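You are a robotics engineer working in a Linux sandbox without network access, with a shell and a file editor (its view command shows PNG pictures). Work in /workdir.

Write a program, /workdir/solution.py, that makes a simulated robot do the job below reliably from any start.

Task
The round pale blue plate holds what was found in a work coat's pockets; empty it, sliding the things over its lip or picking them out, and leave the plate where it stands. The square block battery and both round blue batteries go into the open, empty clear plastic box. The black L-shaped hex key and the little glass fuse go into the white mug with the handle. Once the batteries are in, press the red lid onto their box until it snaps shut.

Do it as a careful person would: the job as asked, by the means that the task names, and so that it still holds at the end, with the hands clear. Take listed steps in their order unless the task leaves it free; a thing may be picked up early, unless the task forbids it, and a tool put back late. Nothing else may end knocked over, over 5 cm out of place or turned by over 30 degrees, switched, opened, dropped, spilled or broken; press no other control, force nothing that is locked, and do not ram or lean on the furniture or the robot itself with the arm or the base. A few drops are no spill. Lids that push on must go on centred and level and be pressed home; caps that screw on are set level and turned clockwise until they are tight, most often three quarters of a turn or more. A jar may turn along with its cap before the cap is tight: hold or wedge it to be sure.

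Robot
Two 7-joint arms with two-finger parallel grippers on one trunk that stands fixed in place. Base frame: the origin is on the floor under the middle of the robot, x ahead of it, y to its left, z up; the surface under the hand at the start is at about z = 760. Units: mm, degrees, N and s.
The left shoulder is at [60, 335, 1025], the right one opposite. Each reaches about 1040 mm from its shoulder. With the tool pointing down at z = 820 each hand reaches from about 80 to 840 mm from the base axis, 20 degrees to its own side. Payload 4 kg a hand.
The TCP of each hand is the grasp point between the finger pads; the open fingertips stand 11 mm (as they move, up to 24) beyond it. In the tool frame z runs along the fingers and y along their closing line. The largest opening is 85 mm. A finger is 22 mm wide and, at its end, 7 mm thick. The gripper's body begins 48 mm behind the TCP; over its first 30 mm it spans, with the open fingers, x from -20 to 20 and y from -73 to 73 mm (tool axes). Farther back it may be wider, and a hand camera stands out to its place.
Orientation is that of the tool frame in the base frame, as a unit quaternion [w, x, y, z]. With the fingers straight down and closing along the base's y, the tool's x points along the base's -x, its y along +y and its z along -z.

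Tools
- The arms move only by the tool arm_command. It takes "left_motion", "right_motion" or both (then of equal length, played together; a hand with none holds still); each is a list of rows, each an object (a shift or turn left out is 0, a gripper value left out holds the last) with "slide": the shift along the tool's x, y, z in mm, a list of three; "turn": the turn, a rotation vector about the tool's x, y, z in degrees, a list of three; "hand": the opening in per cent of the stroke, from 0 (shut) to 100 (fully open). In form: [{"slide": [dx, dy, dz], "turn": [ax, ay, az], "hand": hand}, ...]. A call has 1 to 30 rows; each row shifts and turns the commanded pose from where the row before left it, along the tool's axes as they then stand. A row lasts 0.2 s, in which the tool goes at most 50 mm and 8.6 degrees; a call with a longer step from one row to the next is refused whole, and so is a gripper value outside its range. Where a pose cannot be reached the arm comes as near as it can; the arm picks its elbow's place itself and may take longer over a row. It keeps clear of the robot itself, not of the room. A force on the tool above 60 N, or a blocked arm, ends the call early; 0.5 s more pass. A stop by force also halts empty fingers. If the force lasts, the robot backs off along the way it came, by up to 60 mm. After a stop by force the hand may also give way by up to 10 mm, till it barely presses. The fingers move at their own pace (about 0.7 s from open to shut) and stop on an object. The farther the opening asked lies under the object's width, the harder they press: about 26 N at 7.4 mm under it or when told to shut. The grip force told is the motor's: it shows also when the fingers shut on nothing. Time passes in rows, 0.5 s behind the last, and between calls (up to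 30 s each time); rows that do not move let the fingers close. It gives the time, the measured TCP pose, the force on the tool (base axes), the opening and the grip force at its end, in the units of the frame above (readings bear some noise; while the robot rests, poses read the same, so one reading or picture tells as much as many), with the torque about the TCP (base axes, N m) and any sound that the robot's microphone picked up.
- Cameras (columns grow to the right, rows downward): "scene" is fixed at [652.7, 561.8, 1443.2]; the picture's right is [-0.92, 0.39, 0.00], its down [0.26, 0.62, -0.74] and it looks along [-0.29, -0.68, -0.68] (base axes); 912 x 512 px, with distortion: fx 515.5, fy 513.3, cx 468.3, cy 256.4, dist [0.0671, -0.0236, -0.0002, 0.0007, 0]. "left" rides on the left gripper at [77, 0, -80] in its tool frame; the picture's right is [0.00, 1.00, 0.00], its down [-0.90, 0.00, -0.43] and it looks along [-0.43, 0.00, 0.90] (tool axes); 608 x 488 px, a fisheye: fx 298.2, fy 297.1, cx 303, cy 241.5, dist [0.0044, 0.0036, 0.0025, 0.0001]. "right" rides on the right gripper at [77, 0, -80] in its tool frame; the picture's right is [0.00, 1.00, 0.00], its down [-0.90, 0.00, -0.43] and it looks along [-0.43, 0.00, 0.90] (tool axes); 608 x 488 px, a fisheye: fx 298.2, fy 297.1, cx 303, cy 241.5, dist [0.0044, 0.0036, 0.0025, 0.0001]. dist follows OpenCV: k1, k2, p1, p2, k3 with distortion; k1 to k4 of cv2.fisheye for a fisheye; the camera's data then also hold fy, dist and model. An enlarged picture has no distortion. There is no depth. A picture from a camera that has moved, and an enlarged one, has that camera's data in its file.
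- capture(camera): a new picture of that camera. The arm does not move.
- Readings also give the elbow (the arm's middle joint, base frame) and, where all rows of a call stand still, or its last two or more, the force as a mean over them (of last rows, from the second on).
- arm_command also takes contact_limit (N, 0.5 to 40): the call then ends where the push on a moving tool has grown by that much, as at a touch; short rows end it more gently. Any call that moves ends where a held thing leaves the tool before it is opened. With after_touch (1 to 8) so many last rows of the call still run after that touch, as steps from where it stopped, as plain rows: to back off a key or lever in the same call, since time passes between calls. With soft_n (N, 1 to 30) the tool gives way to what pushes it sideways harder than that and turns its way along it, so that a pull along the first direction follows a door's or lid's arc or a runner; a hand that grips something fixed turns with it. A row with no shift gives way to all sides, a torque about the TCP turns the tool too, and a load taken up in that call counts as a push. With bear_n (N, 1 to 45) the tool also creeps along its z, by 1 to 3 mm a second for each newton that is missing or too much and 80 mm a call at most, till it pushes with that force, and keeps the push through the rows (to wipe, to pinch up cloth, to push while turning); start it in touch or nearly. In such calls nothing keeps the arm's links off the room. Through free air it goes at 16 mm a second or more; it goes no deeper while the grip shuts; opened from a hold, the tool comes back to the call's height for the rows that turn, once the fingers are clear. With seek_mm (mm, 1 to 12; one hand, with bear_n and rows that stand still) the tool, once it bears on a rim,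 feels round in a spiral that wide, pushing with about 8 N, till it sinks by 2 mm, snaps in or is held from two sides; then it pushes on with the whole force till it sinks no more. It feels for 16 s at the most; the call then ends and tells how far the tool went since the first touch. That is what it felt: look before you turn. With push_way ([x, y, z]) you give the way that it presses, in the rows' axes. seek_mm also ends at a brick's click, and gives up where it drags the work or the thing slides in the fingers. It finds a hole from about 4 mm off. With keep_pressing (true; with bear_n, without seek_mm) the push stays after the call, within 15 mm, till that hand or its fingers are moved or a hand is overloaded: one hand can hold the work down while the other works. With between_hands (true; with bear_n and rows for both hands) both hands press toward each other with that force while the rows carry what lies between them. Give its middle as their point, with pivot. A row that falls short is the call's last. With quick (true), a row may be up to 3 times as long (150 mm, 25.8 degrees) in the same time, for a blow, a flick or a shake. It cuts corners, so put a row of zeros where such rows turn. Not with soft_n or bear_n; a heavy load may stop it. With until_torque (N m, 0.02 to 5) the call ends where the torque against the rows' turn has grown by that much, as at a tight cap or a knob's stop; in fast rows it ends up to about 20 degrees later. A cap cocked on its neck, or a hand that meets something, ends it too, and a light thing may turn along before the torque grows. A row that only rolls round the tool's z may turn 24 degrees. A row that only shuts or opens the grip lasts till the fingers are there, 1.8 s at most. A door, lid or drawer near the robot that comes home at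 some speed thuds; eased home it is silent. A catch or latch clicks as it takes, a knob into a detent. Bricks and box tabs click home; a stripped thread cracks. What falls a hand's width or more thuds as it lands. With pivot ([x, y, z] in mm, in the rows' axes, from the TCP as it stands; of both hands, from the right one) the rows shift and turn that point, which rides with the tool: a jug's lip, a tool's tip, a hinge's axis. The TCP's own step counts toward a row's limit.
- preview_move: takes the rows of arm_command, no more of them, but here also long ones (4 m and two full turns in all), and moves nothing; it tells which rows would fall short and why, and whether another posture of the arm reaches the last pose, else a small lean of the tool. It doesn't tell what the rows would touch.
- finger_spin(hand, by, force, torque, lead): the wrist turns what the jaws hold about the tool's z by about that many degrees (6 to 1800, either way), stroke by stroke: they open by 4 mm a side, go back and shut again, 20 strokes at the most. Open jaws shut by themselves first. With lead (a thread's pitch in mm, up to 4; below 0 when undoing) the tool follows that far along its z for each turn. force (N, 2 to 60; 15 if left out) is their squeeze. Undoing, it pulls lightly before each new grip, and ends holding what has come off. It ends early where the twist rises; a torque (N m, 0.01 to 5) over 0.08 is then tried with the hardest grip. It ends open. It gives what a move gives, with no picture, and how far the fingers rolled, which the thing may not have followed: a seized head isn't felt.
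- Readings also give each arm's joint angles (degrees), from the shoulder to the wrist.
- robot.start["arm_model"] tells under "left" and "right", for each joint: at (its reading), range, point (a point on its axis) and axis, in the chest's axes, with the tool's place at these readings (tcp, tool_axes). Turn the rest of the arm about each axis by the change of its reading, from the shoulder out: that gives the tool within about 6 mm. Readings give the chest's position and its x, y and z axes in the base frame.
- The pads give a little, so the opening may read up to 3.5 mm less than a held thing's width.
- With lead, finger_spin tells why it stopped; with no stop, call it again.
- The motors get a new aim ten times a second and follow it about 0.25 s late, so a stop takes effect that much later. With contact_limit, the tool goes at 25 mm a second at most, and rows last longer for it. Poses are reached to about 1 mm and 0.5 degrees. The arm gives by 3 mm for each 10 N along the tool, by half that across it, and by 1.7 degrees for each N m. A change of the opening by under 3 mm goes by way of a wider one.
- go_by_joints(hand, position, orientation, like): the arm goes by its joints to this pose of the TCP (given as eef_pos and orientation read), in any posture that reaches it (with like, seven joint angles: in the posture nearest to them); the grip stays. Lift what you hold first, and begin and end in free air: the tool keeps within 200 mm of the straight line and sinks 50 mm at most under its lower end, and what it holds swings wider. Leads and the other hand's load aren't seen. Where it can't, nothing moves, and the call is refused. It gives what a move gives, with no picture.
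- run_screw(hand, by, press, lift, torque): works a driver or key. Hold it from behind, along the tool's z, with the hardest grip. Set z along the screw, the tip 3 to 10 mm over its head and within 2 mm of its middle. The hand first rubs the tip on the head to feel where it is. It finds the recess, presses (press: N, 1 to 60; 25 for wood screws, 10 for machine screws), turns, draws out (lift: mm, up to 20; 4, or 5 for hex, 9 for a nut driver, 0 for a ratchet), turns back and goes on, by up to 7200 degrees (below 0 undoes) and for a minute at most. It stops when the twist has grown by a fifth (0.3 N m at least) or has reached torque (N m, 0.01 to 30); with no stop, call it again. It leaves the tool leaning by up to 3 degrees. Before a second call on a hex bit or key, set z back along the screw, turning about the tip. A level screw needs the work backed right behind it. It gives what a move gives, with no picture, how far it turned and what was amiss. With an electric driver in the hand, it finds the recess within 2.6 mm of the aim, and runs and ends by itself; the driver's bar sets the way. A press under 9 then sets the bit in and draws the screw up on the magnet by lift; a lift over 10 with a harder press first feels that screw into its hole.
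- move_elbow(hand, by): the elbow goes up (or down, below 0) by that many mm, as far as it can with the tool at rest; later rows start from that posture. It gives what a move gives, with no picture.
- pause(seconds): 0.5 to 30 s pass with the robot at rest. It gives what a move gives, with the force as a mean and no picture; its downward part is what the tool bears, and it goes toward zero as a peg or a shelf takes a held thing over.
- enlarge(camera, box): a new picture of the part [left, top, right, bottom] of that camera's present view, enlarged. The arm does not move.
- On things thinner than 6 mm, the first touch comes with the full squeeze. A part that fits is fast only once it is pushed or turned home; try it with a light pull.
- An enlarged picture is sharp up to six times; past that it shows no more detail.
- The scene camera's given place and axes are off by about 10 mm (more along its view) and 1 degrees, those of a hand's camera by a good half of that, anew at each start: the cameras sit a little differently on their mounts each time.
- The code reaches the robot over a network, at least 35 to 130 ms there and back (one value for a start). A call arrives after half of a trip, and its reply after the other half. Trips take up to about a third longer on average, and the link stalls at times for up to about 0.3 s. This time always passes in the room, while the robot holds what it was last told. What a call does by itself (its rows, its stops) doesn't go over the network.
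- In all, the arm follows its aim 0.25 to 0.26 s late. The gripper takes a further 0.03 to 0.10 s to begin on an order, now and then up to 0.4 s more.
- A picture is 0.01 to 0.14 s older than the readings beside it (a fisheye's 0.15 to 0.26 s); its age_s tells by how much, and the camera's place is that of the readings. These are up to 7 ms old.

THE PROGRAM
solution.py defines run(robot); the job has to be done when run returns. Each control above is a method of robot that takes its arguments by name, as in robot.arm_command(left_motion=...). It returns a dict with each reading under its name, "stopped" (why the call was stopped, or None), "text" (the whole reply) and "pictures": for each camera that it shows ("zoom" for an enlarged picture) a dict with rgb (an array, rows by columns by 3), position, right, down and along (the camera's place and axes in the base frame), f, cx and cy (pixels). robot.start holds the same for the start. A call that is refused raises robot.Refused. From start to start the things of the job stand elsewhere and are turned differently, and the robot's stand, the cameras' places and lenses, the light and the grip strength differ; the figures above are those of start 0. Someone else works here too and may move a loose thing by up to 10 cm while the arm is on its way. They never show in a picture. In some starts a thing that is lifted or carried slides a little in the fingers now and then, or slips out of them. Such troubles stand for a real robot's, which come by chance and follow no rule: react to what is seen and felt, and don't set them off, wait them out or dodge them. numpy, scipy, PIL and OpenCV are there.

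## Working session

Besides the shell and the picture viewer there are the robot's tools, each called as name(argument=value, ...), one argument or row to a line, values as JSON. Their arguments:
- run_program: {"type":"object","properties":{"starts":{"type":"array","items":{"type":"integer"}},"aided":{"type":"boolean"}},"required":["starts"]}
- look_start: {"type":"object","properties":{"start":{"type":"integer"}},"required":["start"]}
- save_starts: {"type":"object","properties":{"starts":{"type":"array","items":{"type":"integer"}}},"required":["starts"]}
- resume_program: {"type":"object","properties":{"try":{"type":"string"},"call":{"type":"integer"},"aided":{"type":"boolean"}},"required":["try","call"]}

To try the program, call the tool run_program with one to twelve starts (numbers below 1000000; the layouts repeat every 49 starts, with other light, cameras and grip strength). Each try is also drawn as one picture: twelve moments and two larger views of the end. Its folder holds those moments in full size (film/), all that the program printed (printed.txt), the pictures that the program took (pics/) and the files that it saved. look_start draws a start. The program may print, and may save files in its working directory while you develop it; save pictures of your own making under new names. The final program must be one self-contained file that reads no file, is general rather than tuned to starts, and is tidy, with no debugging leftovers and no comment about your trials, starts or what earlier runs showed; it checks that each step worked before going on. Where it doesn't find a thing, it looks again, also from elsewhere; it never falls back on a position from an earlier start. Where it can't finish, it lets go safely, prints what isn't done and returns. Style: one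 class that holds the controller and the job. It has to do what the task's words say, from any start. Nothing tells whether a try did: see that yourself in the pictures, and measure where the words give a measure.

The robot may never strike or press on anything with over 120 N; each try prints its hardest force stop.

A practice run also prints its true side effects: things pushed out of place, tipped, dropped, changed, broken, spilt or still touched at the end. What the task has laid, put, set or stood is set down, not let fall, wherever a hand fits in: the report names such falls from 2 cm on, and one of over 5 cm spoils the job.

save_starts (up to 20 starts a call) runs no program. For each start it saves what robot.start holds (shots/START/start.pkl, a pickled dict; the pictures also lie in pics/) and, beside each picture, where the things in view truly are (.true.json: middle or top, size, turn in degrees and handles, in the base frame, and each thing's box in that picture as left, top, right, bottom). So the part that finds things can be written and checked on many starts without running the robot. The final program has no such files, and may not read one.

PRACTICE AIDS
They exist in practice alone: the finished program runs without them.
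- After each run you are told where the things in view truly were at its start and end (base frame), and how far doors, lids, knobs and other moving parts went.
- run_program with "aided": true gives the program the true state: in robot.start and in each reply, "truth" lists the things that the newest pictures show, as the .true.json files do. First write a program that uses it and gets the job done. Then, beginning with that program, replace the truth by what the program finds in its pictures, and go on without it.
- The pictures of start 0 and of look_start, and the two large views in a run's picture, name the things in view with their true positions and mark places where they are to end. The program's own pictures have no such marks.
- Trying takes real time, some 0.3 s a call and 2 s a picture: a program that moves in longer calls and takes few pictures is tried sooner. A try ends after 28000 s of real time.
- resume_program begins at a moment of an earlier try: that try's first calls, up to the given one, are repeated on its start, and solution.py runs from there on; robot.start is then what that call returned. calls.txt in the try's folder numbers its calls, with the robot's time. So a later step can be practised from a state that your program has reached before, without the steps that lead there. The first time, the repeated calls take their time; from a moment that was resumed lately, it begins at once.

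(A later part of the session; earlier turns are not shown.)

View /workdir/view/a.png

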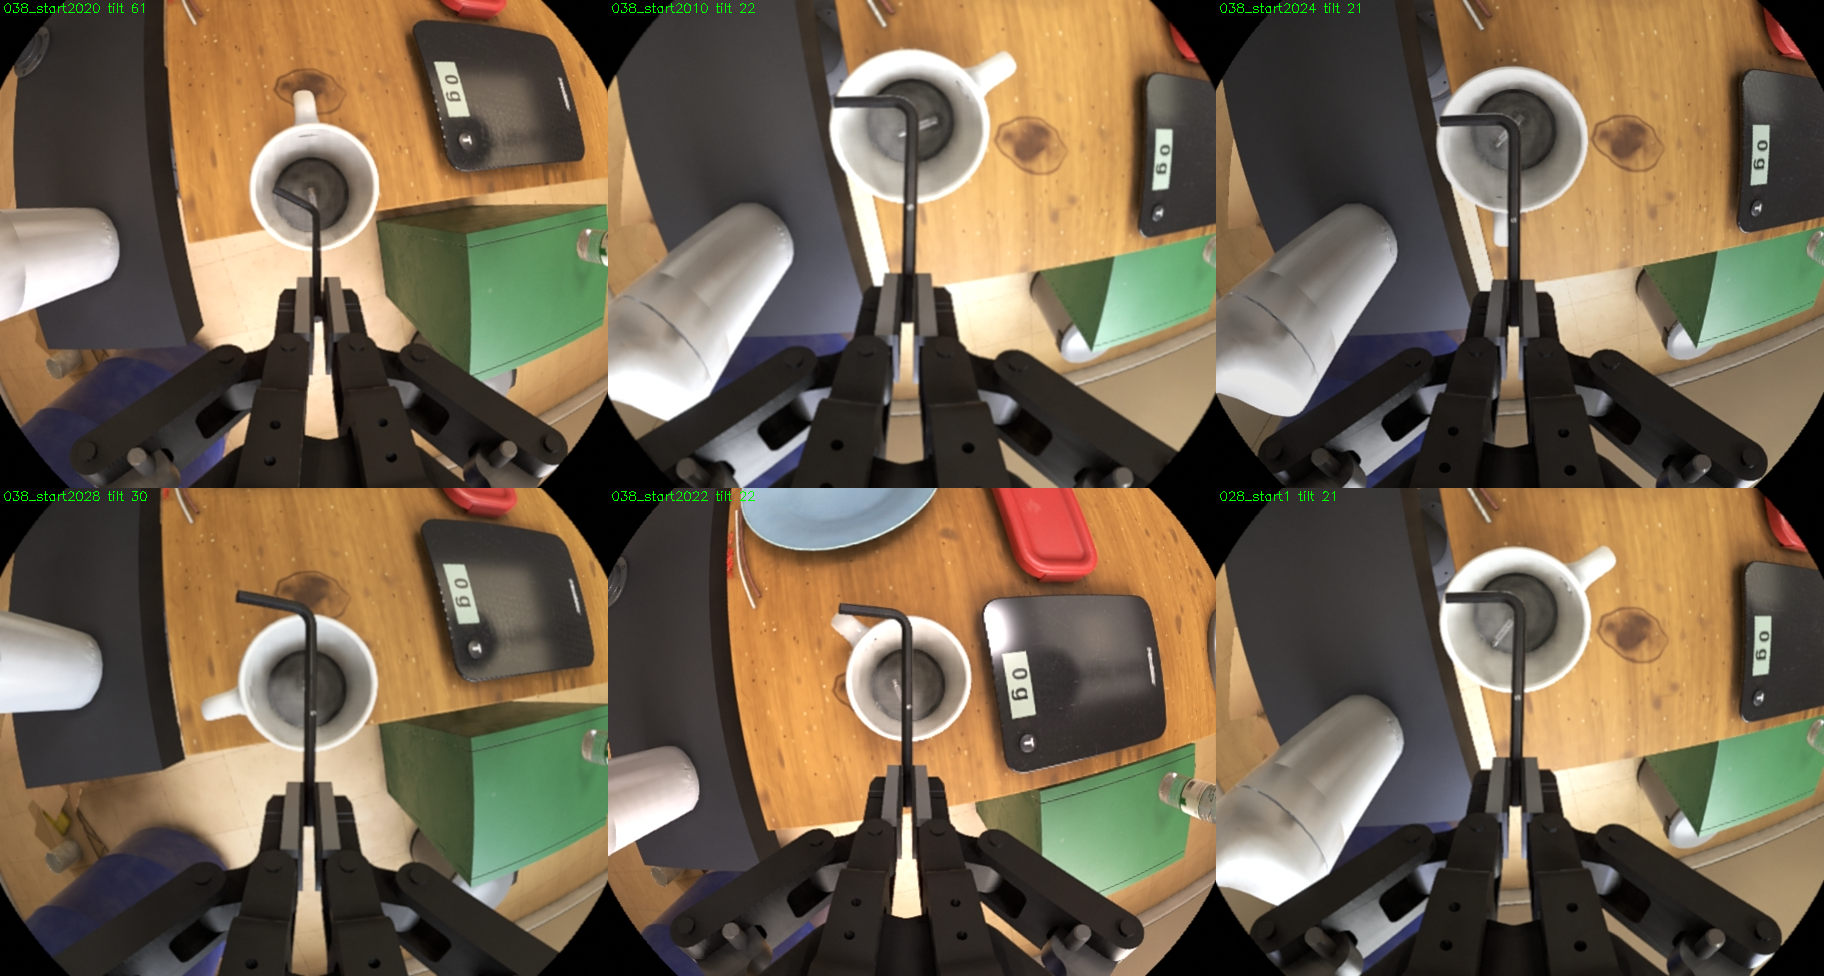

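```bash
cd /workdir/runs; for r in 038_*; do echo $r; grep -A9 "again .*pick_r" $r/log.txt | grep "grip<take\|take<pick" | cut -c1-110; done; grep -n "arm_command" 038_start2020/calls.txt | awk '{print}' | sed -n '125,140p' | cut -c1-250
```

```text
038_start2010
  233.0 r grip<take                  [389.    8.5 790.8] [-90  20   0] w 6.4 g 13.1 Fz 0.4 
  234.3 r take<pick                  [389.5   8.2 811.1] [-90  20   0] w 6.4 g 13.4 Fz 0.6 
  290.9 r grip<take                  [310.9 -35.3 790.9] [-180   20    0] w 5.7 g 26.8 Fz 0.3 
  292.2 r take<pick                  [310.8 -35.4 810.6] [-180   20    0] w 5.7 g 26.9 Fz 0.0 
038_start2012
  233.5 r grip<take                  [389.9   9.4 790.5] [-89  20   0] w 6.1 g 24.9 Fz -0.8 
  234.9 r take<pick                  [389.4   9.5 811.2] [-89  20   0] w 6.1 g 25.8 Fz -0.3 
  302.3 r grip<take                  [312.4 -38.1 790.8] [-180   20    0] w 5.9 g 24.2 Fz 1.1 
  303.7 r take<pick                  [312.5 -37.4 809.9] [-180   20    0] w 5.9 g 25.3 Fz -0.1 
038_start2014
  236.1 r grip<take                  [389.2   8.6 790.7] [-90  20   0] w 6.5 g 17.0 Fz -0.2 
  237.5 r take<pick                  [389.    8.3 810.3] [-90  20   0] w 6.5 g 17.1 Fz 0.5 
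  294.9 r grip<take                  [309.5 -35.4 790.8] [180  20   0] w 5.5 g 37.4 Fz 0.3 
  296.3 r take<pick                  [309.  -35.2 811.5] [180  20   0] w 5.5 g 37.0 Fz 0.5 
038_start2018
  233.9 r grip<take                  [388.8   9.3 790.6] [-89  20   0] w 6.3 g 35.2 Fz 0.2 
  235.3 r take<pick                  [388.5  10.1 810.9] [-89  20   0] w 6.3 g 35.4 Fz 0.4 
  291.2 r grip<take                  [310.3 -35.  790.9] [180  20   0] w 5.7 g 34.6 Fz -0.4 
  292.6 r take<pick                  [310.3 -35.2 810.5] [180  20   0] w 5.7 g 34.4 Fz -0.6 
038_start2020
  226.8 r grip<take                  [388.8  59.8 790.8] [-90  20   0] w 6.5 g 20.6 Fz -0.7 
  228.2 r take<pick                  [388.3  58.6 810.6] [-90  20   0] w 6.5 g 20.6 Fz 0.5 
  289.7 r grip<take                  [309.2  13.7 790.9] [-180   20    0] w 5.7 g 6.6 Fz -0.4 
  291.1 r take<pick                  [308.8  13.2 811.6] [-180   20    0] w 5.7 g 6.4 Fz -0.8 
038_start2022
  237.5 r grip<take                  [389.2   8.5 790.5] [-90  20   0] w 6.5 g 30.9 Fz -0.2 
  239.0 r take<pick                  [389.5   9.1 810.5] [-90  20   0] w 6.5 g 30.1 Fz -0.3 
  297.3 r grip<take                  [308.7 -34.7 790.9] [-180   20    0] w 5.6 g 29.1 Fz 0.8 
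  299.1 r take<pick                  [308.1 -36.1 810.8] [180  20   0] w 5.6 g 29.7 Fz 0.5 
038_start2024
  227.1 r grip<take                  [388.4   9.6 790.9] [-89  20   0] w 6.3 g 35.1 Fz -0.1 
  228.4 r take<pick                  [388.4   9.2 811.1] [-89  20   0] w 6.3 g 35.9 Fz 0.3 
  290.2 r grip<take                  [309.9 -35.5 790.8] [180  20   0] w 5.4 g 35.0 Fz 0.0 
  291.6 r take<pick                  [310.3 -35.7 810.6] [180  20   0] w 5.4 g 34.3 Fz -0.1 
038_start2026
  235.0 r grip<take                  [389.9   9.8 790.7] [-90  20   0] w 6.4 g 41.1 Fz -0.1 
  236.4 r take<pick                  [389.    9.6 811. ] [-90  20   0] w 6.4 g 41.2 Fz -0.4 
  292.9 r grip<take                  [311.4 -35.5 790.9] [180  20   0] w 5.6 g 40.4 Fz 0.2 
  294.5 r take<pick                  [311.3 -35.9 810.8] [180  20   0] w 5.6 g 40.6 Fz -0.9 
038_start2028
  232.7 r grip<take                  [390.  -40.3 791. ] [-89  20   0] w 6.1 g 30.6 Fz 0.6 
  234.1 r take<pick                  [389.7 -39.2 810.3] [-89  20   0] w 6.1 g 30.7 Fz -0.3 
  292.0 r grip<take                  [311.7 -85.4 790.6] [-179   20    0] w 5.7 g 29.9 Fz -0.4 
  293.4 r take<pick                  [311.4 -85.8 811. ] [-180   20    0] w 5.7 g 29.9 Fz -0.6 
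038_start2030
  227.7 r grip<take                  [438.6   7.3 790.9] [-89  20   0] w 6.4 g 35.3 Fz -0.6 
  229.6 r take<pick                  [438.2   6.8 810.2] [-89  20   0] w 6.4 g 20.8 Fz -0.3 
  286.6 r grip<take                  [358.8 -37.2 790.8] [180  20   0] w 5.5 g 35.1 Fz 0.2 
  288.0 r take<pick                  [359.  -37.3 810.4] [180  20   0] w 5.5 g 34.8 Fz -0.6 
038_start2032
  235.2 r grip<take                  [388.4   9.8 790.7] [-89  20   0] w 6.0 g 35.2 Fz 0.9 
  236.5 r take<pick                  [389.   10.6 811.1] [-89  20   0] w 6.0 g 35.1 Fz 0.1 
  293.3 r grip<take                  [312.4 -34.8 790.9] [-180   20    0] w 5.6 g 34.5 Fz 0.9 
  294.7 r take<pick                  [312.2 -34.5 810. ] [-180   20    0] w 5.6 g 34.9 Fz -0.3 
038_start7
  235.1 r grip<take                  [390.4   6.9 790.9] [-89  20   0] w 6.3 g 38.4 Fz -0.4 
  236.6 r take<pick                  [389.5   7.8 810.8] [-89  20   0] w 6.3 g 38.1 Fz 0.2 
  295.0 r grip<take                  [308.6 -35.7 790.9] [-180   20    0] w 5.7 g 37.4 Fz 0.8 
  296.4 r take<pick                  [308.7 -34.5 811.3] [-180   20    0] w 5.7 g 37.9 Fz 0.2 
254:254 400.0 s arm_command
256:256 402.3 s arm_command
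257:257 404.1 s arm_command
258:258 404.9 s arm_command
259:259 407.5 s arm_command
260:260 408.2 s arm_command
261:261 409.0 s arm_command
262:262 410.0 s arm_command
263:263 410.9 s arm_command
264:264 413.2 s arm_command
265:265 414.4 s arm_command
266:266 415.8 s arm_command
267:267 416.7 s arm_command
269:269 419.1 s arm_command
272:272 421.6 s arm_command
274:274 423.8 s arm_command
```

```bash
cd /workdir/runs; grep -h -B1 "grip<take" 0{28,29,31}_*/log.txt | grep " w [4-6]\.[0-9] " | cut -c1-120 | head -50; ls /workdir
```

```text
dev
dev_old1
dev_old2
dev_old3
dev_old4
pics
runs
shots
solution.py
start0
view
```

```bash
cd /workdir/runs; for r in 0{28,29,31,32,37,38}_*; do [ -f $r/log.txt ] && awk -v r=$r '/# locate key/{k=1} k&&/lower<pick/{t=$1} k&&/grip<take/{g=$0; sub(/.*\] w/,"w",g); printf "%s dt %.1f %s |", r,$1-t,g} k&&/take<pick/{g=$0; sub(/.*\] w/,"w",g); printf " %s |",g} k&&/swing<carry/{g=$0; sub(/.*\] w/,"w",g); printf " %s |",g} k&&/put_key_in_mug (True|False)/{print ""; k=0}' $r/log.txt | sed 's/Fz [-0-9.]* //g' | cut -c1-200; done; grep -n "289.7\|284.2" 038_start2020/calls.txt
```

```text
 w 5.6 g 18.8  | w 5.6 g 19.3  |
 w 5.4 g 25.8  | w 5.4 g 26.0  |
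 w 5.7 g 31.5  | w 5.7 g 31.6  |
 w 5.7 g 27.8  | w 5.3 g 27.0  |
 w 5.5 g 19.0  | w 5.5 g 19.1  |
 w 5.6 g 18.9  | w 5.6 g 19.7  |
 w 5.5 g 40.9  | w 5.5 g 41.0  |
 w 5.7 g 23.8  | w 5.7 g 23.1  |
 w 5.6 g 20.1  | w 5.6 g 20.2  |
 w 5.7 g 26.6  | w 5.7 g 26.4  |
 w 5.5 g 35.4  | w 5.3 g 35.5  |
 w 5.5 g 38.8  | w 5.5 g 38.6  |
 w 5.8 g 24.0  | w 5.8 g 23.2  |
 w 5.5 g 35.8  | w 5.5 g 35.5  |
 w 5.5 g 20.2  | w 5.5 g 20.0  |
 w 5.7 g 38.7  | w 5.7 g 38.2  |
 w 5.5 g 29.0  | w 5.5 g 28.7  |
 w 5.5 g 34.0  | w 5.5 g 34.0  |
 w 5.1 g 23.4  | w 5.1 g 23.1  |
 w 5.3 g 42.5  | w 5.3 g 42.0  |
037_start1 dt 1.1 w 5.8 g 18.9  | w 5.8 g 19.3  | w 5.8 g 19.2  |
037_start12 dt 0.9 w 5.6 g 31.1  | w 5.2 g 30.1  | w 5.2 g 29.7  | w 5.2 g 30.0  |
037_start29 dt 1.0 w 5.6 g 20.5  | w 5.6 g 20.6  | w 5.6 g 20.3  |
037_start29 dt 1.1 w 5.5 g 21.1  | w 5.5 g 20.8  | w 5.5 g 21.3  | w 5.5 g 21.0  |
037_start7 dt 1.3 w 5.6 g 37.4  | w 5.6 g 37.3  | w 4.8 g 36.7  |
037_start7 dt 1.2 w 5.6 g 37.7  | w 5.6 g 37.4  | w 5.6 g 37.7  | w 0.1 g 32.1 the held thing left the tool; the commanded p heard: thud, thud |
038_start2010 dt 1.0 w 5.7 g 26.8  | w 5.7 g 26.9  | w 5.7 g 26.5  | w 5.7 g 26.7  |
038_start2012 dt 1.0 w 5.9 g 24.2  | w 5.9 g 25.3  | w 5.9 g 24.9  | w 5.9 g 24.9  |
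038_start2014 dt 1.1 w 5.5 g 37.4  | w 5.5 g 37.0  | w 5.5 g 37.7  | w 5.5 g 37.8  |
038_start2018 dt 1.0 w 5.7 g 34.6  | w 5.7 g 34.4  | w 5.7 g 34.6  | w 5.7 g 34.6  |
038_start2020 dt 5.5 w 5.7 g 6.6  | w 5.7 g 6.4  | w 4.5 g 6.2  | w 5.0 g 6.2  |
038_start2022 dt 1.2 w 5.6 g 29.1  | w 5.6 g 29.7  | w 5.1 g 29.0  | w 5.1 g 29.1  |
038_start2024 dt 1.0 w 5.4 g 35.0  | w 5.4 g 34.3  | w 5.4 g 34.8  | w 5.4 g 34.8  |
038_start2026 dt 1.2 w 5.6 g 40.4  | w 5.6 g 40.6  | w 5.6 g 40.9  | w 5.6 g 40.8  |
038_start2028 dt 1.2 w 5.7 g 29.9  | w 5.7 g 29.9  | w 4.7 g 29.4  | w 4.7 g 28.8  |
038_start2030 dt 1.0 w 5.5 g 35.1  | w 5.5 g 34.8  | w 5.5 g 34.9  | w 5.0 g 33.9  |
038_start2032 dt 1.1 w 5.6 g 34.5  | w 5.6 g 34.9  | w 5.6 g 34.4  | w 5.6 g 34.1  |
038_start7 dt 1.0 w 5.7 g 37.4  | w 5.7 g 37.9  | w 5.7 g 37.6  | w 4.8 g 37.4  |
197:197 284.2 s arm_command
198:198 289.7 s arm_command
```

```bash
cd /workdir/runs; for r in 0{28,29,31,32,37,38}_*; do [ -f $r/log.txt ] && awk -v r=$r '/on its back|update.*pick_lid/{k=1} k&&/lower<pick_lid/{printf "%s x%s low %s |", r,$4,$6} k&&/grip<(take|pick_lid)/{g=$0; sub(/.*\] w/,"w",g); printf " z%s %s |",$6,g} k&&/(take<pick_lid|pick_lid<f.*w (0|1[0-4])\.)/{g=$0; sub(/.*\] w/,"w",g); printf " LIFT %s |",substr(g,1,40)} /pick_lid (True|False)/{print $3; k=0}' $r/log.txt | sed 's/Fz [-0-9.]* //g' | cut -c1-170; done
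```

```text
028_start1 x[514.6 low 806.6] |028_start1 x[514.8 low 806.6] | z808.1] w 11.8 g 8.9  | z808. w 11.8 g 20.7  | LIFT w 11.8 g 21.2  |True
028_start10 x[513.5 low 806.4] |028_start10 x[513.7 low 806.4] | z808.3] w 12.3 g 11.9  | z808.3] w 12.3 g 27.3  | LIFT w 12.3 g 28.3  |True
029_start104 x[ low -100. | z810.1] w 11.9 g 20.8  | z810.1] w 11.9 g 20.7  | LIFT w 11.9 g 21.0  |True
029_start104 x[ low -100.2 | z-100.8 w 12.4 g 19.8  | z-100.8 w 12.4 g 33.9  | LIFT w 12.4 g 34.3  |True
029_start154 x[517.4 low 808.5] | z809.5] w 11.8 g 17.8  | z809.5] w 11.8 g 18.0  | LIFT w 11.8 g 17.8  |True
029_start2 x[568.6 low 808.9] | z810.1] w 11.6 g 9.1  | z810. w 11.6 g 20.6  | LIFT w 11.6 g 20.8  |True
029_start205 x[ low -100.4 | z810.2] w 11.9 g 8.0  | z810.2] w 11.9 g 20.6  | LIFT w 11.9 g 20.6  |True
029_start256 x[517.9 low 808.9] | z810.7] w 11.8 g 19.3  | z810.7] w 11.8 g 43.2  | LIFT w 11.8 g 43.1  |True
029_start54 x[517.5 low 809. | z-100.3 w 12.3 g 10.5  | z-100.3 w 12.3 g 24.6  | LIFT w 12.3 g 24.6  |True
031_start1003 x[517.3 low 808.9] | z809.8] w 12.2 g 2.8  | z809.8] w 12.2 g 20.8  | LIFT w 12.2 g 20.6  |True
031_start1003 x[491.8 low 813.7] | z814.9] w 12.1 g 4.6  | z814.9] w 12.1 g 20.9  | LIFT w 12.1 g 21.0  |True
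031_start1010 x[517.9 low 808.8] | z810.4] w 12.0 g 4.4  | z810.3] w 12.0 g 27.5  | LIFT w 12.0 g 27.3  |True
031_start1017 x[518.5 low 808.9] | z809.8] w 12.0 g 4.8  | z809.8] w 12.0 g 36.2  | LIFT w 12.0 g 36.5  |True
031_start1031 x[566.7 low 808.8] | z809.8] w 12.2 g 5.8  | z809.8] w 12.2 g 38.7  | LIFT w 12.2 g 38.8  |True
031_start1038 x[ low -100. | z810.1] w 12.3 g 6.2  | z810.1] w 12.3 g 25.1  | LIFT w 12.3 g 25.2  |True
031_start1045 x[514.8 low 806.9] |031_start1045 x[514.9 low 806.9] | z808.3] w 11.9 g 7.4  | z808.3] w 11.9 g 37.0  | LIFT w 11.9 g 36.8  |True
031_start1052 x[517.2 low 808.9] | z809.7] w 12.1 g 3.9  | z809.7] w 12.1 g 20.6  | LIFT w 12.1 g 20.9  |True
031_start1059 x[ low -100.4 | z809.7] w 11.9 g 5.2  | z809.7] w 11.9 g 40.3  | LIFT w 11.9 g 40.0  |True
031_start1066 x[517.7 low 808.9] | z810.1] w 11.9 g 12.0  | z810.1] w 11.9 g 30.8  | LIFT w 11.9 g 30.6  |True
031_start1080 x[568.6 low 808.7] | z809.7] w 11.9 g 8.5  | z809.7] w 11.9 g 35.0  | LIFT w 11.9 g 34.4  |True
031_start1087 x[517.4 low 809. | z810. w 12.0 g 5.8  | z810. w 12.0 g 25.4  | LIFT w 12.0 g 25.4  |True
031_start1094 x[516.9 low 809. | z810. w 12.0 g 8.3  | z809.9] w 12.0 g 44.1  | LIFT w 12.0 g 43.9  |True
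032_start20 x[517.7 low 808.8] | z809.2] w 12.0 g 14.6  | z809.1] w 12.0 g 37.6  | LIFT w 12.0 g 38.4  |True
 z826.2] w 3.5 g 33.3  |False
 z812.6] w 3.6 g 33.1  |False
 z793.7] w 3.4 g 33.3  |False
 z-147.7 w 3.5 g 32.8  |False
 z793.6] w 3.9 g 33.3  |False
 z-103.5 w 3.7 g 33.4  |False
 z793.7] w 3.6 g 33.2  |False
 z-130.6 w 3.8 g 33.8  |
032_start25 x[717.7 low 808.6] | z809.6] w 12.0 g 8.2  | z809.6] w 12.0 g 41.2  | LIFT w 12.0 g 40.9  |True
 z825.3] w 3.4 g 38.6  |False
False
 z816.8] w 3.4 g 38.1  |False
 z807.1] w 3.5 g 38.6  |False
 z796.8] w 3.8 g 38.2  |False
 z795.8] w 3.9 g 38.3  |False
 z796.1] w 3.8 g 38.3  |False
 z809.3] w 2.8 g 37.7  |False
032_start3 x[518.2 low 808.9] | z810. w 12.0 g 5.2  | z810. w 12.0 g 33.0  | LIFT w 12.0 g 33.0  |True
032_start3 x[567.2 low 808.6] | z809.6] w 9.2 g 0.0  | z809.7] w 0.1 g 24.9  |False
032_start3 x[494.5 low 815.4] | z816.5] w 11.9 g 5.9  | z816.4] w 11.9 g 34.0  | LIFT w 11.9 g 33.3  |True
032_start4 x[667.9 low 809. | z810.2] w 11.8 g 8.0  | z810.2] w 11.8 g 43.0  | LIFT w 11.8 g 41.9  |True
 z825.3] w 3.5 g 38.3  |False
 z808.2] w 3.8 g 37.5  |False
 z826.1] w 3.7 g 38.5  |False
 z793.6] w 3.8 g 38.0  |False
 z793.1] w 3.5 g 38.7  |False
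 z811.6] w 3.7 g 38.5  |False
False
False
037_start1 x[517.9 low 808.7] | z809.7] w 12.3 g 3.7  | z809.7] w 12.3 g 20.4  | LIFT w 12.3 g 20.2  |True
037_start1 x[578.7 low 808.8] | z808.8] w 9.9 g 1.4  | z808.8] w 0.1 g 10.9  |False
037_start1 x[578.8 low 808.6] | z809.9] w 12.0 g 3.9  | z809.8] w 12.0 g 20.2  | LIFT w 12.0 g 19.7  |True
037_start12 x[717.3 low 808.5] | z809.9] w 12.3 g 4.3  | z809.8] w 12.3 g 31.2  | LIFT w 12.3 g 31.5  |True
037_start29 x[716.5 low 808.8] | z809.3] w 12.0 g 3.2  | z809.3] w 12.0 g 22.0  | LIFT w 12.0 g 21.4  |True
037_start7 x[516.7 low 809. | z809.8] w 11.8 g 5.3  | z809.8] w 11.8 g 38.0  | LIFT w 11.8 g 37.8  |True
037_start7 x[504.3 low 811.9] | z812.9] w 11.9 g 6.1  | z812.9] w 11.9 g 38.0  | LIFT w 11.9 g 38.7  |True
038_start2010 x[519.1 low 808.8] | z809.7] w 12.0 g 4.4  | z809.7] w 12.0 g 26.6  | LIFT w 12.0 g 27.6  |True
038_start2012 x[517.6 low 808.9] | z809.8] w 12.1 g 5.0  | z809.9] w 12.1 g 26.5  | LIFT w 12.1 g 0.0  |False
038_start2012 x[592.6 low 809.1] | z810.2] w 11.8 g 4.9  | z810.2] w 11.8 g 26.0  | LIFT w 11.8 g 26.2  |True
038_start2014 x[516.9 low 809. | z810.1] w 11.8 g 7.1  | z810.1] w 11.8 g 38.7  | LIFT w 11.8 g 38.5  |True
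038_start2018 x[517.1 low 808.9] | z810.1] w 12.1 g 6.4  | z810.1] w 12.1 g 35.8  | LIFT w 12.1 g 35.1  |True
038_start2020 x[516.8 low 808.9] | z809.6] w 12.1 g 4.7  | z809.6] w 12.1 g 21.0  | LIFT w 0.0 g 17.8 the held thing left  |False
038_start2020 x[598.3 low 808.9] | z809.7] w 12.1 g 3.1  | z809.7] w 12.1 g 21.8  | LIFT w 12.1 g 21.8  |True
038_start2022 x[518.5 low 808.7] | z809.4] w 12.2 g 4.7  | z809.4] w 12.2 g 31.0  | LIFT w 12.2 g 29.7  |True
038_start2024 x[518.2 low 808.8] | z810.8] w 12.0 g 7.1  | z810.8] w 12.0 g 36.3  | LIFT w 12.0 g 36.9  |True
038_start2026 x[ low -100.8 | z809.8] w 12.1 g 10.1  | z809.8] w 12.1 g 42.2  | LIFT w 12.1 g 42.3  |True
038_start2028 x[ low -149.9 | z-148.8 w 12.4 g 7.6  | z-148.7 w 12.4 g 31.2  | LIFT w 12.4 g 31.4  |True
038_start2030 x[566.9 low 808.8] | z809.7] w 11.9 g 14.2  | z809.7] w 11.9 g 36.5  | LIFT w 11.9 g 36.5  |True
038_start2032 x[517.9 low 808.6] | z809.9] w 12.3 g 5.2  | z809.9] w 12.3 g 35.0  | LIFT w 12.3 g 34.5  |True
038_start7 x[ low -100.2 | z809.7] w 12.1 g 6.1  | z809.7] w 12.1 g 38.7  | LIFT w 12.1 g 37.8  |True
```

```bash
cd /workdir/runs; grep -H "update.* mug" 038_*/log.txt | awk '{for(i=1;i<=NF;i++) if($i=="moved") m=$(i+1); printf "%s %s %s\n",$1,$3,m}' | sed 's/\/log.txt:#//; s/038_start//' | paste - - - - | cut -c1-200; grep -A12 "aim_at_mug_r mug" 038_start2012/log.txt | cut -c1-150
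```

```text
2010 34_aim_at_mug_r 0.4	2010 35_arrived_r 0.3	2010 39_aim_at_mug_r 0.2	2010 40_arrived_r 0.3
2012 34_aim_at_mug_r 1.5	2012 35_arrived_r 0.3	2012 39_aim_at_mug_r 0.1	2012 40_arrived_r 4.2
2014 34_aim_at_mug_r 0.4	2014 35_arrived_r 0.9	2014 39_aim_at_mug_r 0.7	2014 40_arrived_r 1.3
2018 34_aim_at_mug_r 0.2	2018 35_arrived_r 0.3	2018 39_aim_at_mug_r 0.1	2018 40_arrived_r 1.4
2020 34_aim_at_mug_r 1.3	2020 35_arrived_r 0.6	2020 39_aim_at_mug_r 0.4	2020 40_arrived_r 1.5
2022 34_aim_at_mug_r 0.1	2022 35_arrived_r 0.1	2022 39_aim_at_mug_r 0.3	2022 40_arrived_r 0.4
2024 34_aim_at_mug_r 0.5	2024 35_arrived_r 0.1	2024 39_aim_at_mug_r 0.2	2024 40_arrived_r 1.5
2026 34_aim_at_mug_r 0.4	2026 35_arrived_r 0.2	2026 39_aim_at_mug_r 0.2	2026 40_arrived_r 0.3
2028 34_aim_at_mug_r 0.4	2028 35_arrived_r 0.2	2028 39_aim_at_mug_r 0.2	2028 40_arrived_r 0.3
2030 34_aim_at_mug_r 0.4	2030 35_arrived_r 0.1	2030 39_aim_at_mug_r 0.2	2030 40_arrived_r 1.6
2032 34_aim_at_mug_r 0.3	2032 35_arrived_r 0.1	2032 39_aim_at_mug_r 0.6	2032 40_arrived_r 0.5
7 34_aim_at_mug_r 0.3	7 35_arrived_r 0.2	7 39_aim_at_mug_r 0.4	7 40_arrived_r 0.3
# update 34_aim_at_mug_r mug True [ 262.1 -308.   856.1] 0.0 tilt 0.0 share 0.99 moved 1.5 err [-2.8 -0.7] 0.0 tilt 0 z [760.0, 855.0]
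  245.2 r put_fuse_in_mug<f          [ 261.3 -306.9  900.9] [-180  -12    0] w 6.1 g 25.7 Fz 0.3 
  246.0 r settle<put_fuse_in_mug     [ 262.5 -308.4  882.9] [180 -12   0] w 6.1 g 25.9 Fz 1.1 
  246.8 r settle<put_fuse_in_mug     [ 261.  -308.7  883.3] [180 -12   0] w 6.1 g 25.8 Fz -0.7 
  249.0 r put_fuse_in_mug<f          [ 260.4 -307.1  847. ] [-180  -12    0] w 6.1 g 25.9 Fz -0.1 
  251.0 r lower<put_fuse_in_mug      [ 260.6 -307.   836.5] [-180  -12    0] w 6.1 g 25.7 Fz 0.3 the force on the tool changed by as much as w
  252.0 r lower<put_fuse_in_mug      [ 260.6 -307.   836.5] [-180  -12    0] w 6.1 g 25.5 Fz -0.1 the force on the tool changed by as much as w
  252.8 r put_fuse_in_mug<f          [ 260.3 -307.8  838.1] [-180  -12    0] w 6.1 g 25.5 Fz -0.1 
  254.1 r grip<let_go                [ 260.3 -307.8  838.1] [180 -12   0] w 9.8 g 0.1 Fz 0.5 
  255.7 r put_fuse_in_mug<f          [ 259.4 -308.4  922.8] [180 -12   0] w 9.8 g 0.1 Fz 0.1 
# put_fuse_in_mug True
  257.1 r grip<look_down             [ 259.5 -308.4  922.6] [180 -12   0] w 85.6 g 0.1 Fz 0.2 
  265.1 r swing<look_down            [ 261.9 -353.   924.4] [-90  20   0] w 85.6 g 0.1 Fz 1.1 
--
# update 39_aim_at_mug_r mug True [ 261.9 -308.2  855.7] 0.0 tilt 0.0 share 0.95 moved 0.1 err [-2.8 -0.5] 0.0 tilt 0 z [760.0, 855.0]
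# key sunk 0 907.0 907.0 1 [903.0, 910.0]
  319.4 r put_key_in_mug<f           [ 251.6 -368.2  987.3] [-100   20    0] w 5.9 g 25.3 Fz -0.1 
  325.9 r swing<carry                [ 278.2 -298.3  987.2] [-100  -55    0] w 5.9 g 24.9 Fz -0.9 
  326.9 r settle<put_key_in_mug      [ 277.2 -299.6  961.6] [-100  -55    0] w 5.9 g 25.1 Fz -0.8 
  327.7 r settle<put_key_in_mug      [ 277.8 -298.3  961.7] [-100  -55    0] w 5.9 g 25.2 Fz -0.1 
  331.9 r put_key_in_mug<f           [ 279.5 -296.9  871.6] [-100  -55    0] w 5.9 g 24.4 Fz -1.1 
  334.0 r lower<put_key_in_mug       [ 278.8 -297.4  861.2] [-100  -55    0] w 5.9 g 24.8 Fz -0.2 the force on the tool changed by as much as w
  335.2 r lower<put_key_in_mug       [ 279.4 -297.3  860.1] [-100  -55    0] w 5.9 g 25.1 Fz 0.8 the force on the tool changed by as much as w
  336.2 r grip<let_go                [ 279.2 -297.3  860.2] [-100  -55    0] w 13.5 g 0.1 Fz 1.3 
  338.0 r put_key_in_mug<f           [ 284.8 -264.6  903.1] [-100  -55    0] w 14.2 g 0.1 Fz -0.2 
  339.4 r put_key_in_mug<f           [ 285.4 -264.2 1002.6] [-100  -55    0] w 14.2 g 0.1 Fz -0.3 
# put_key_in_mug True
```

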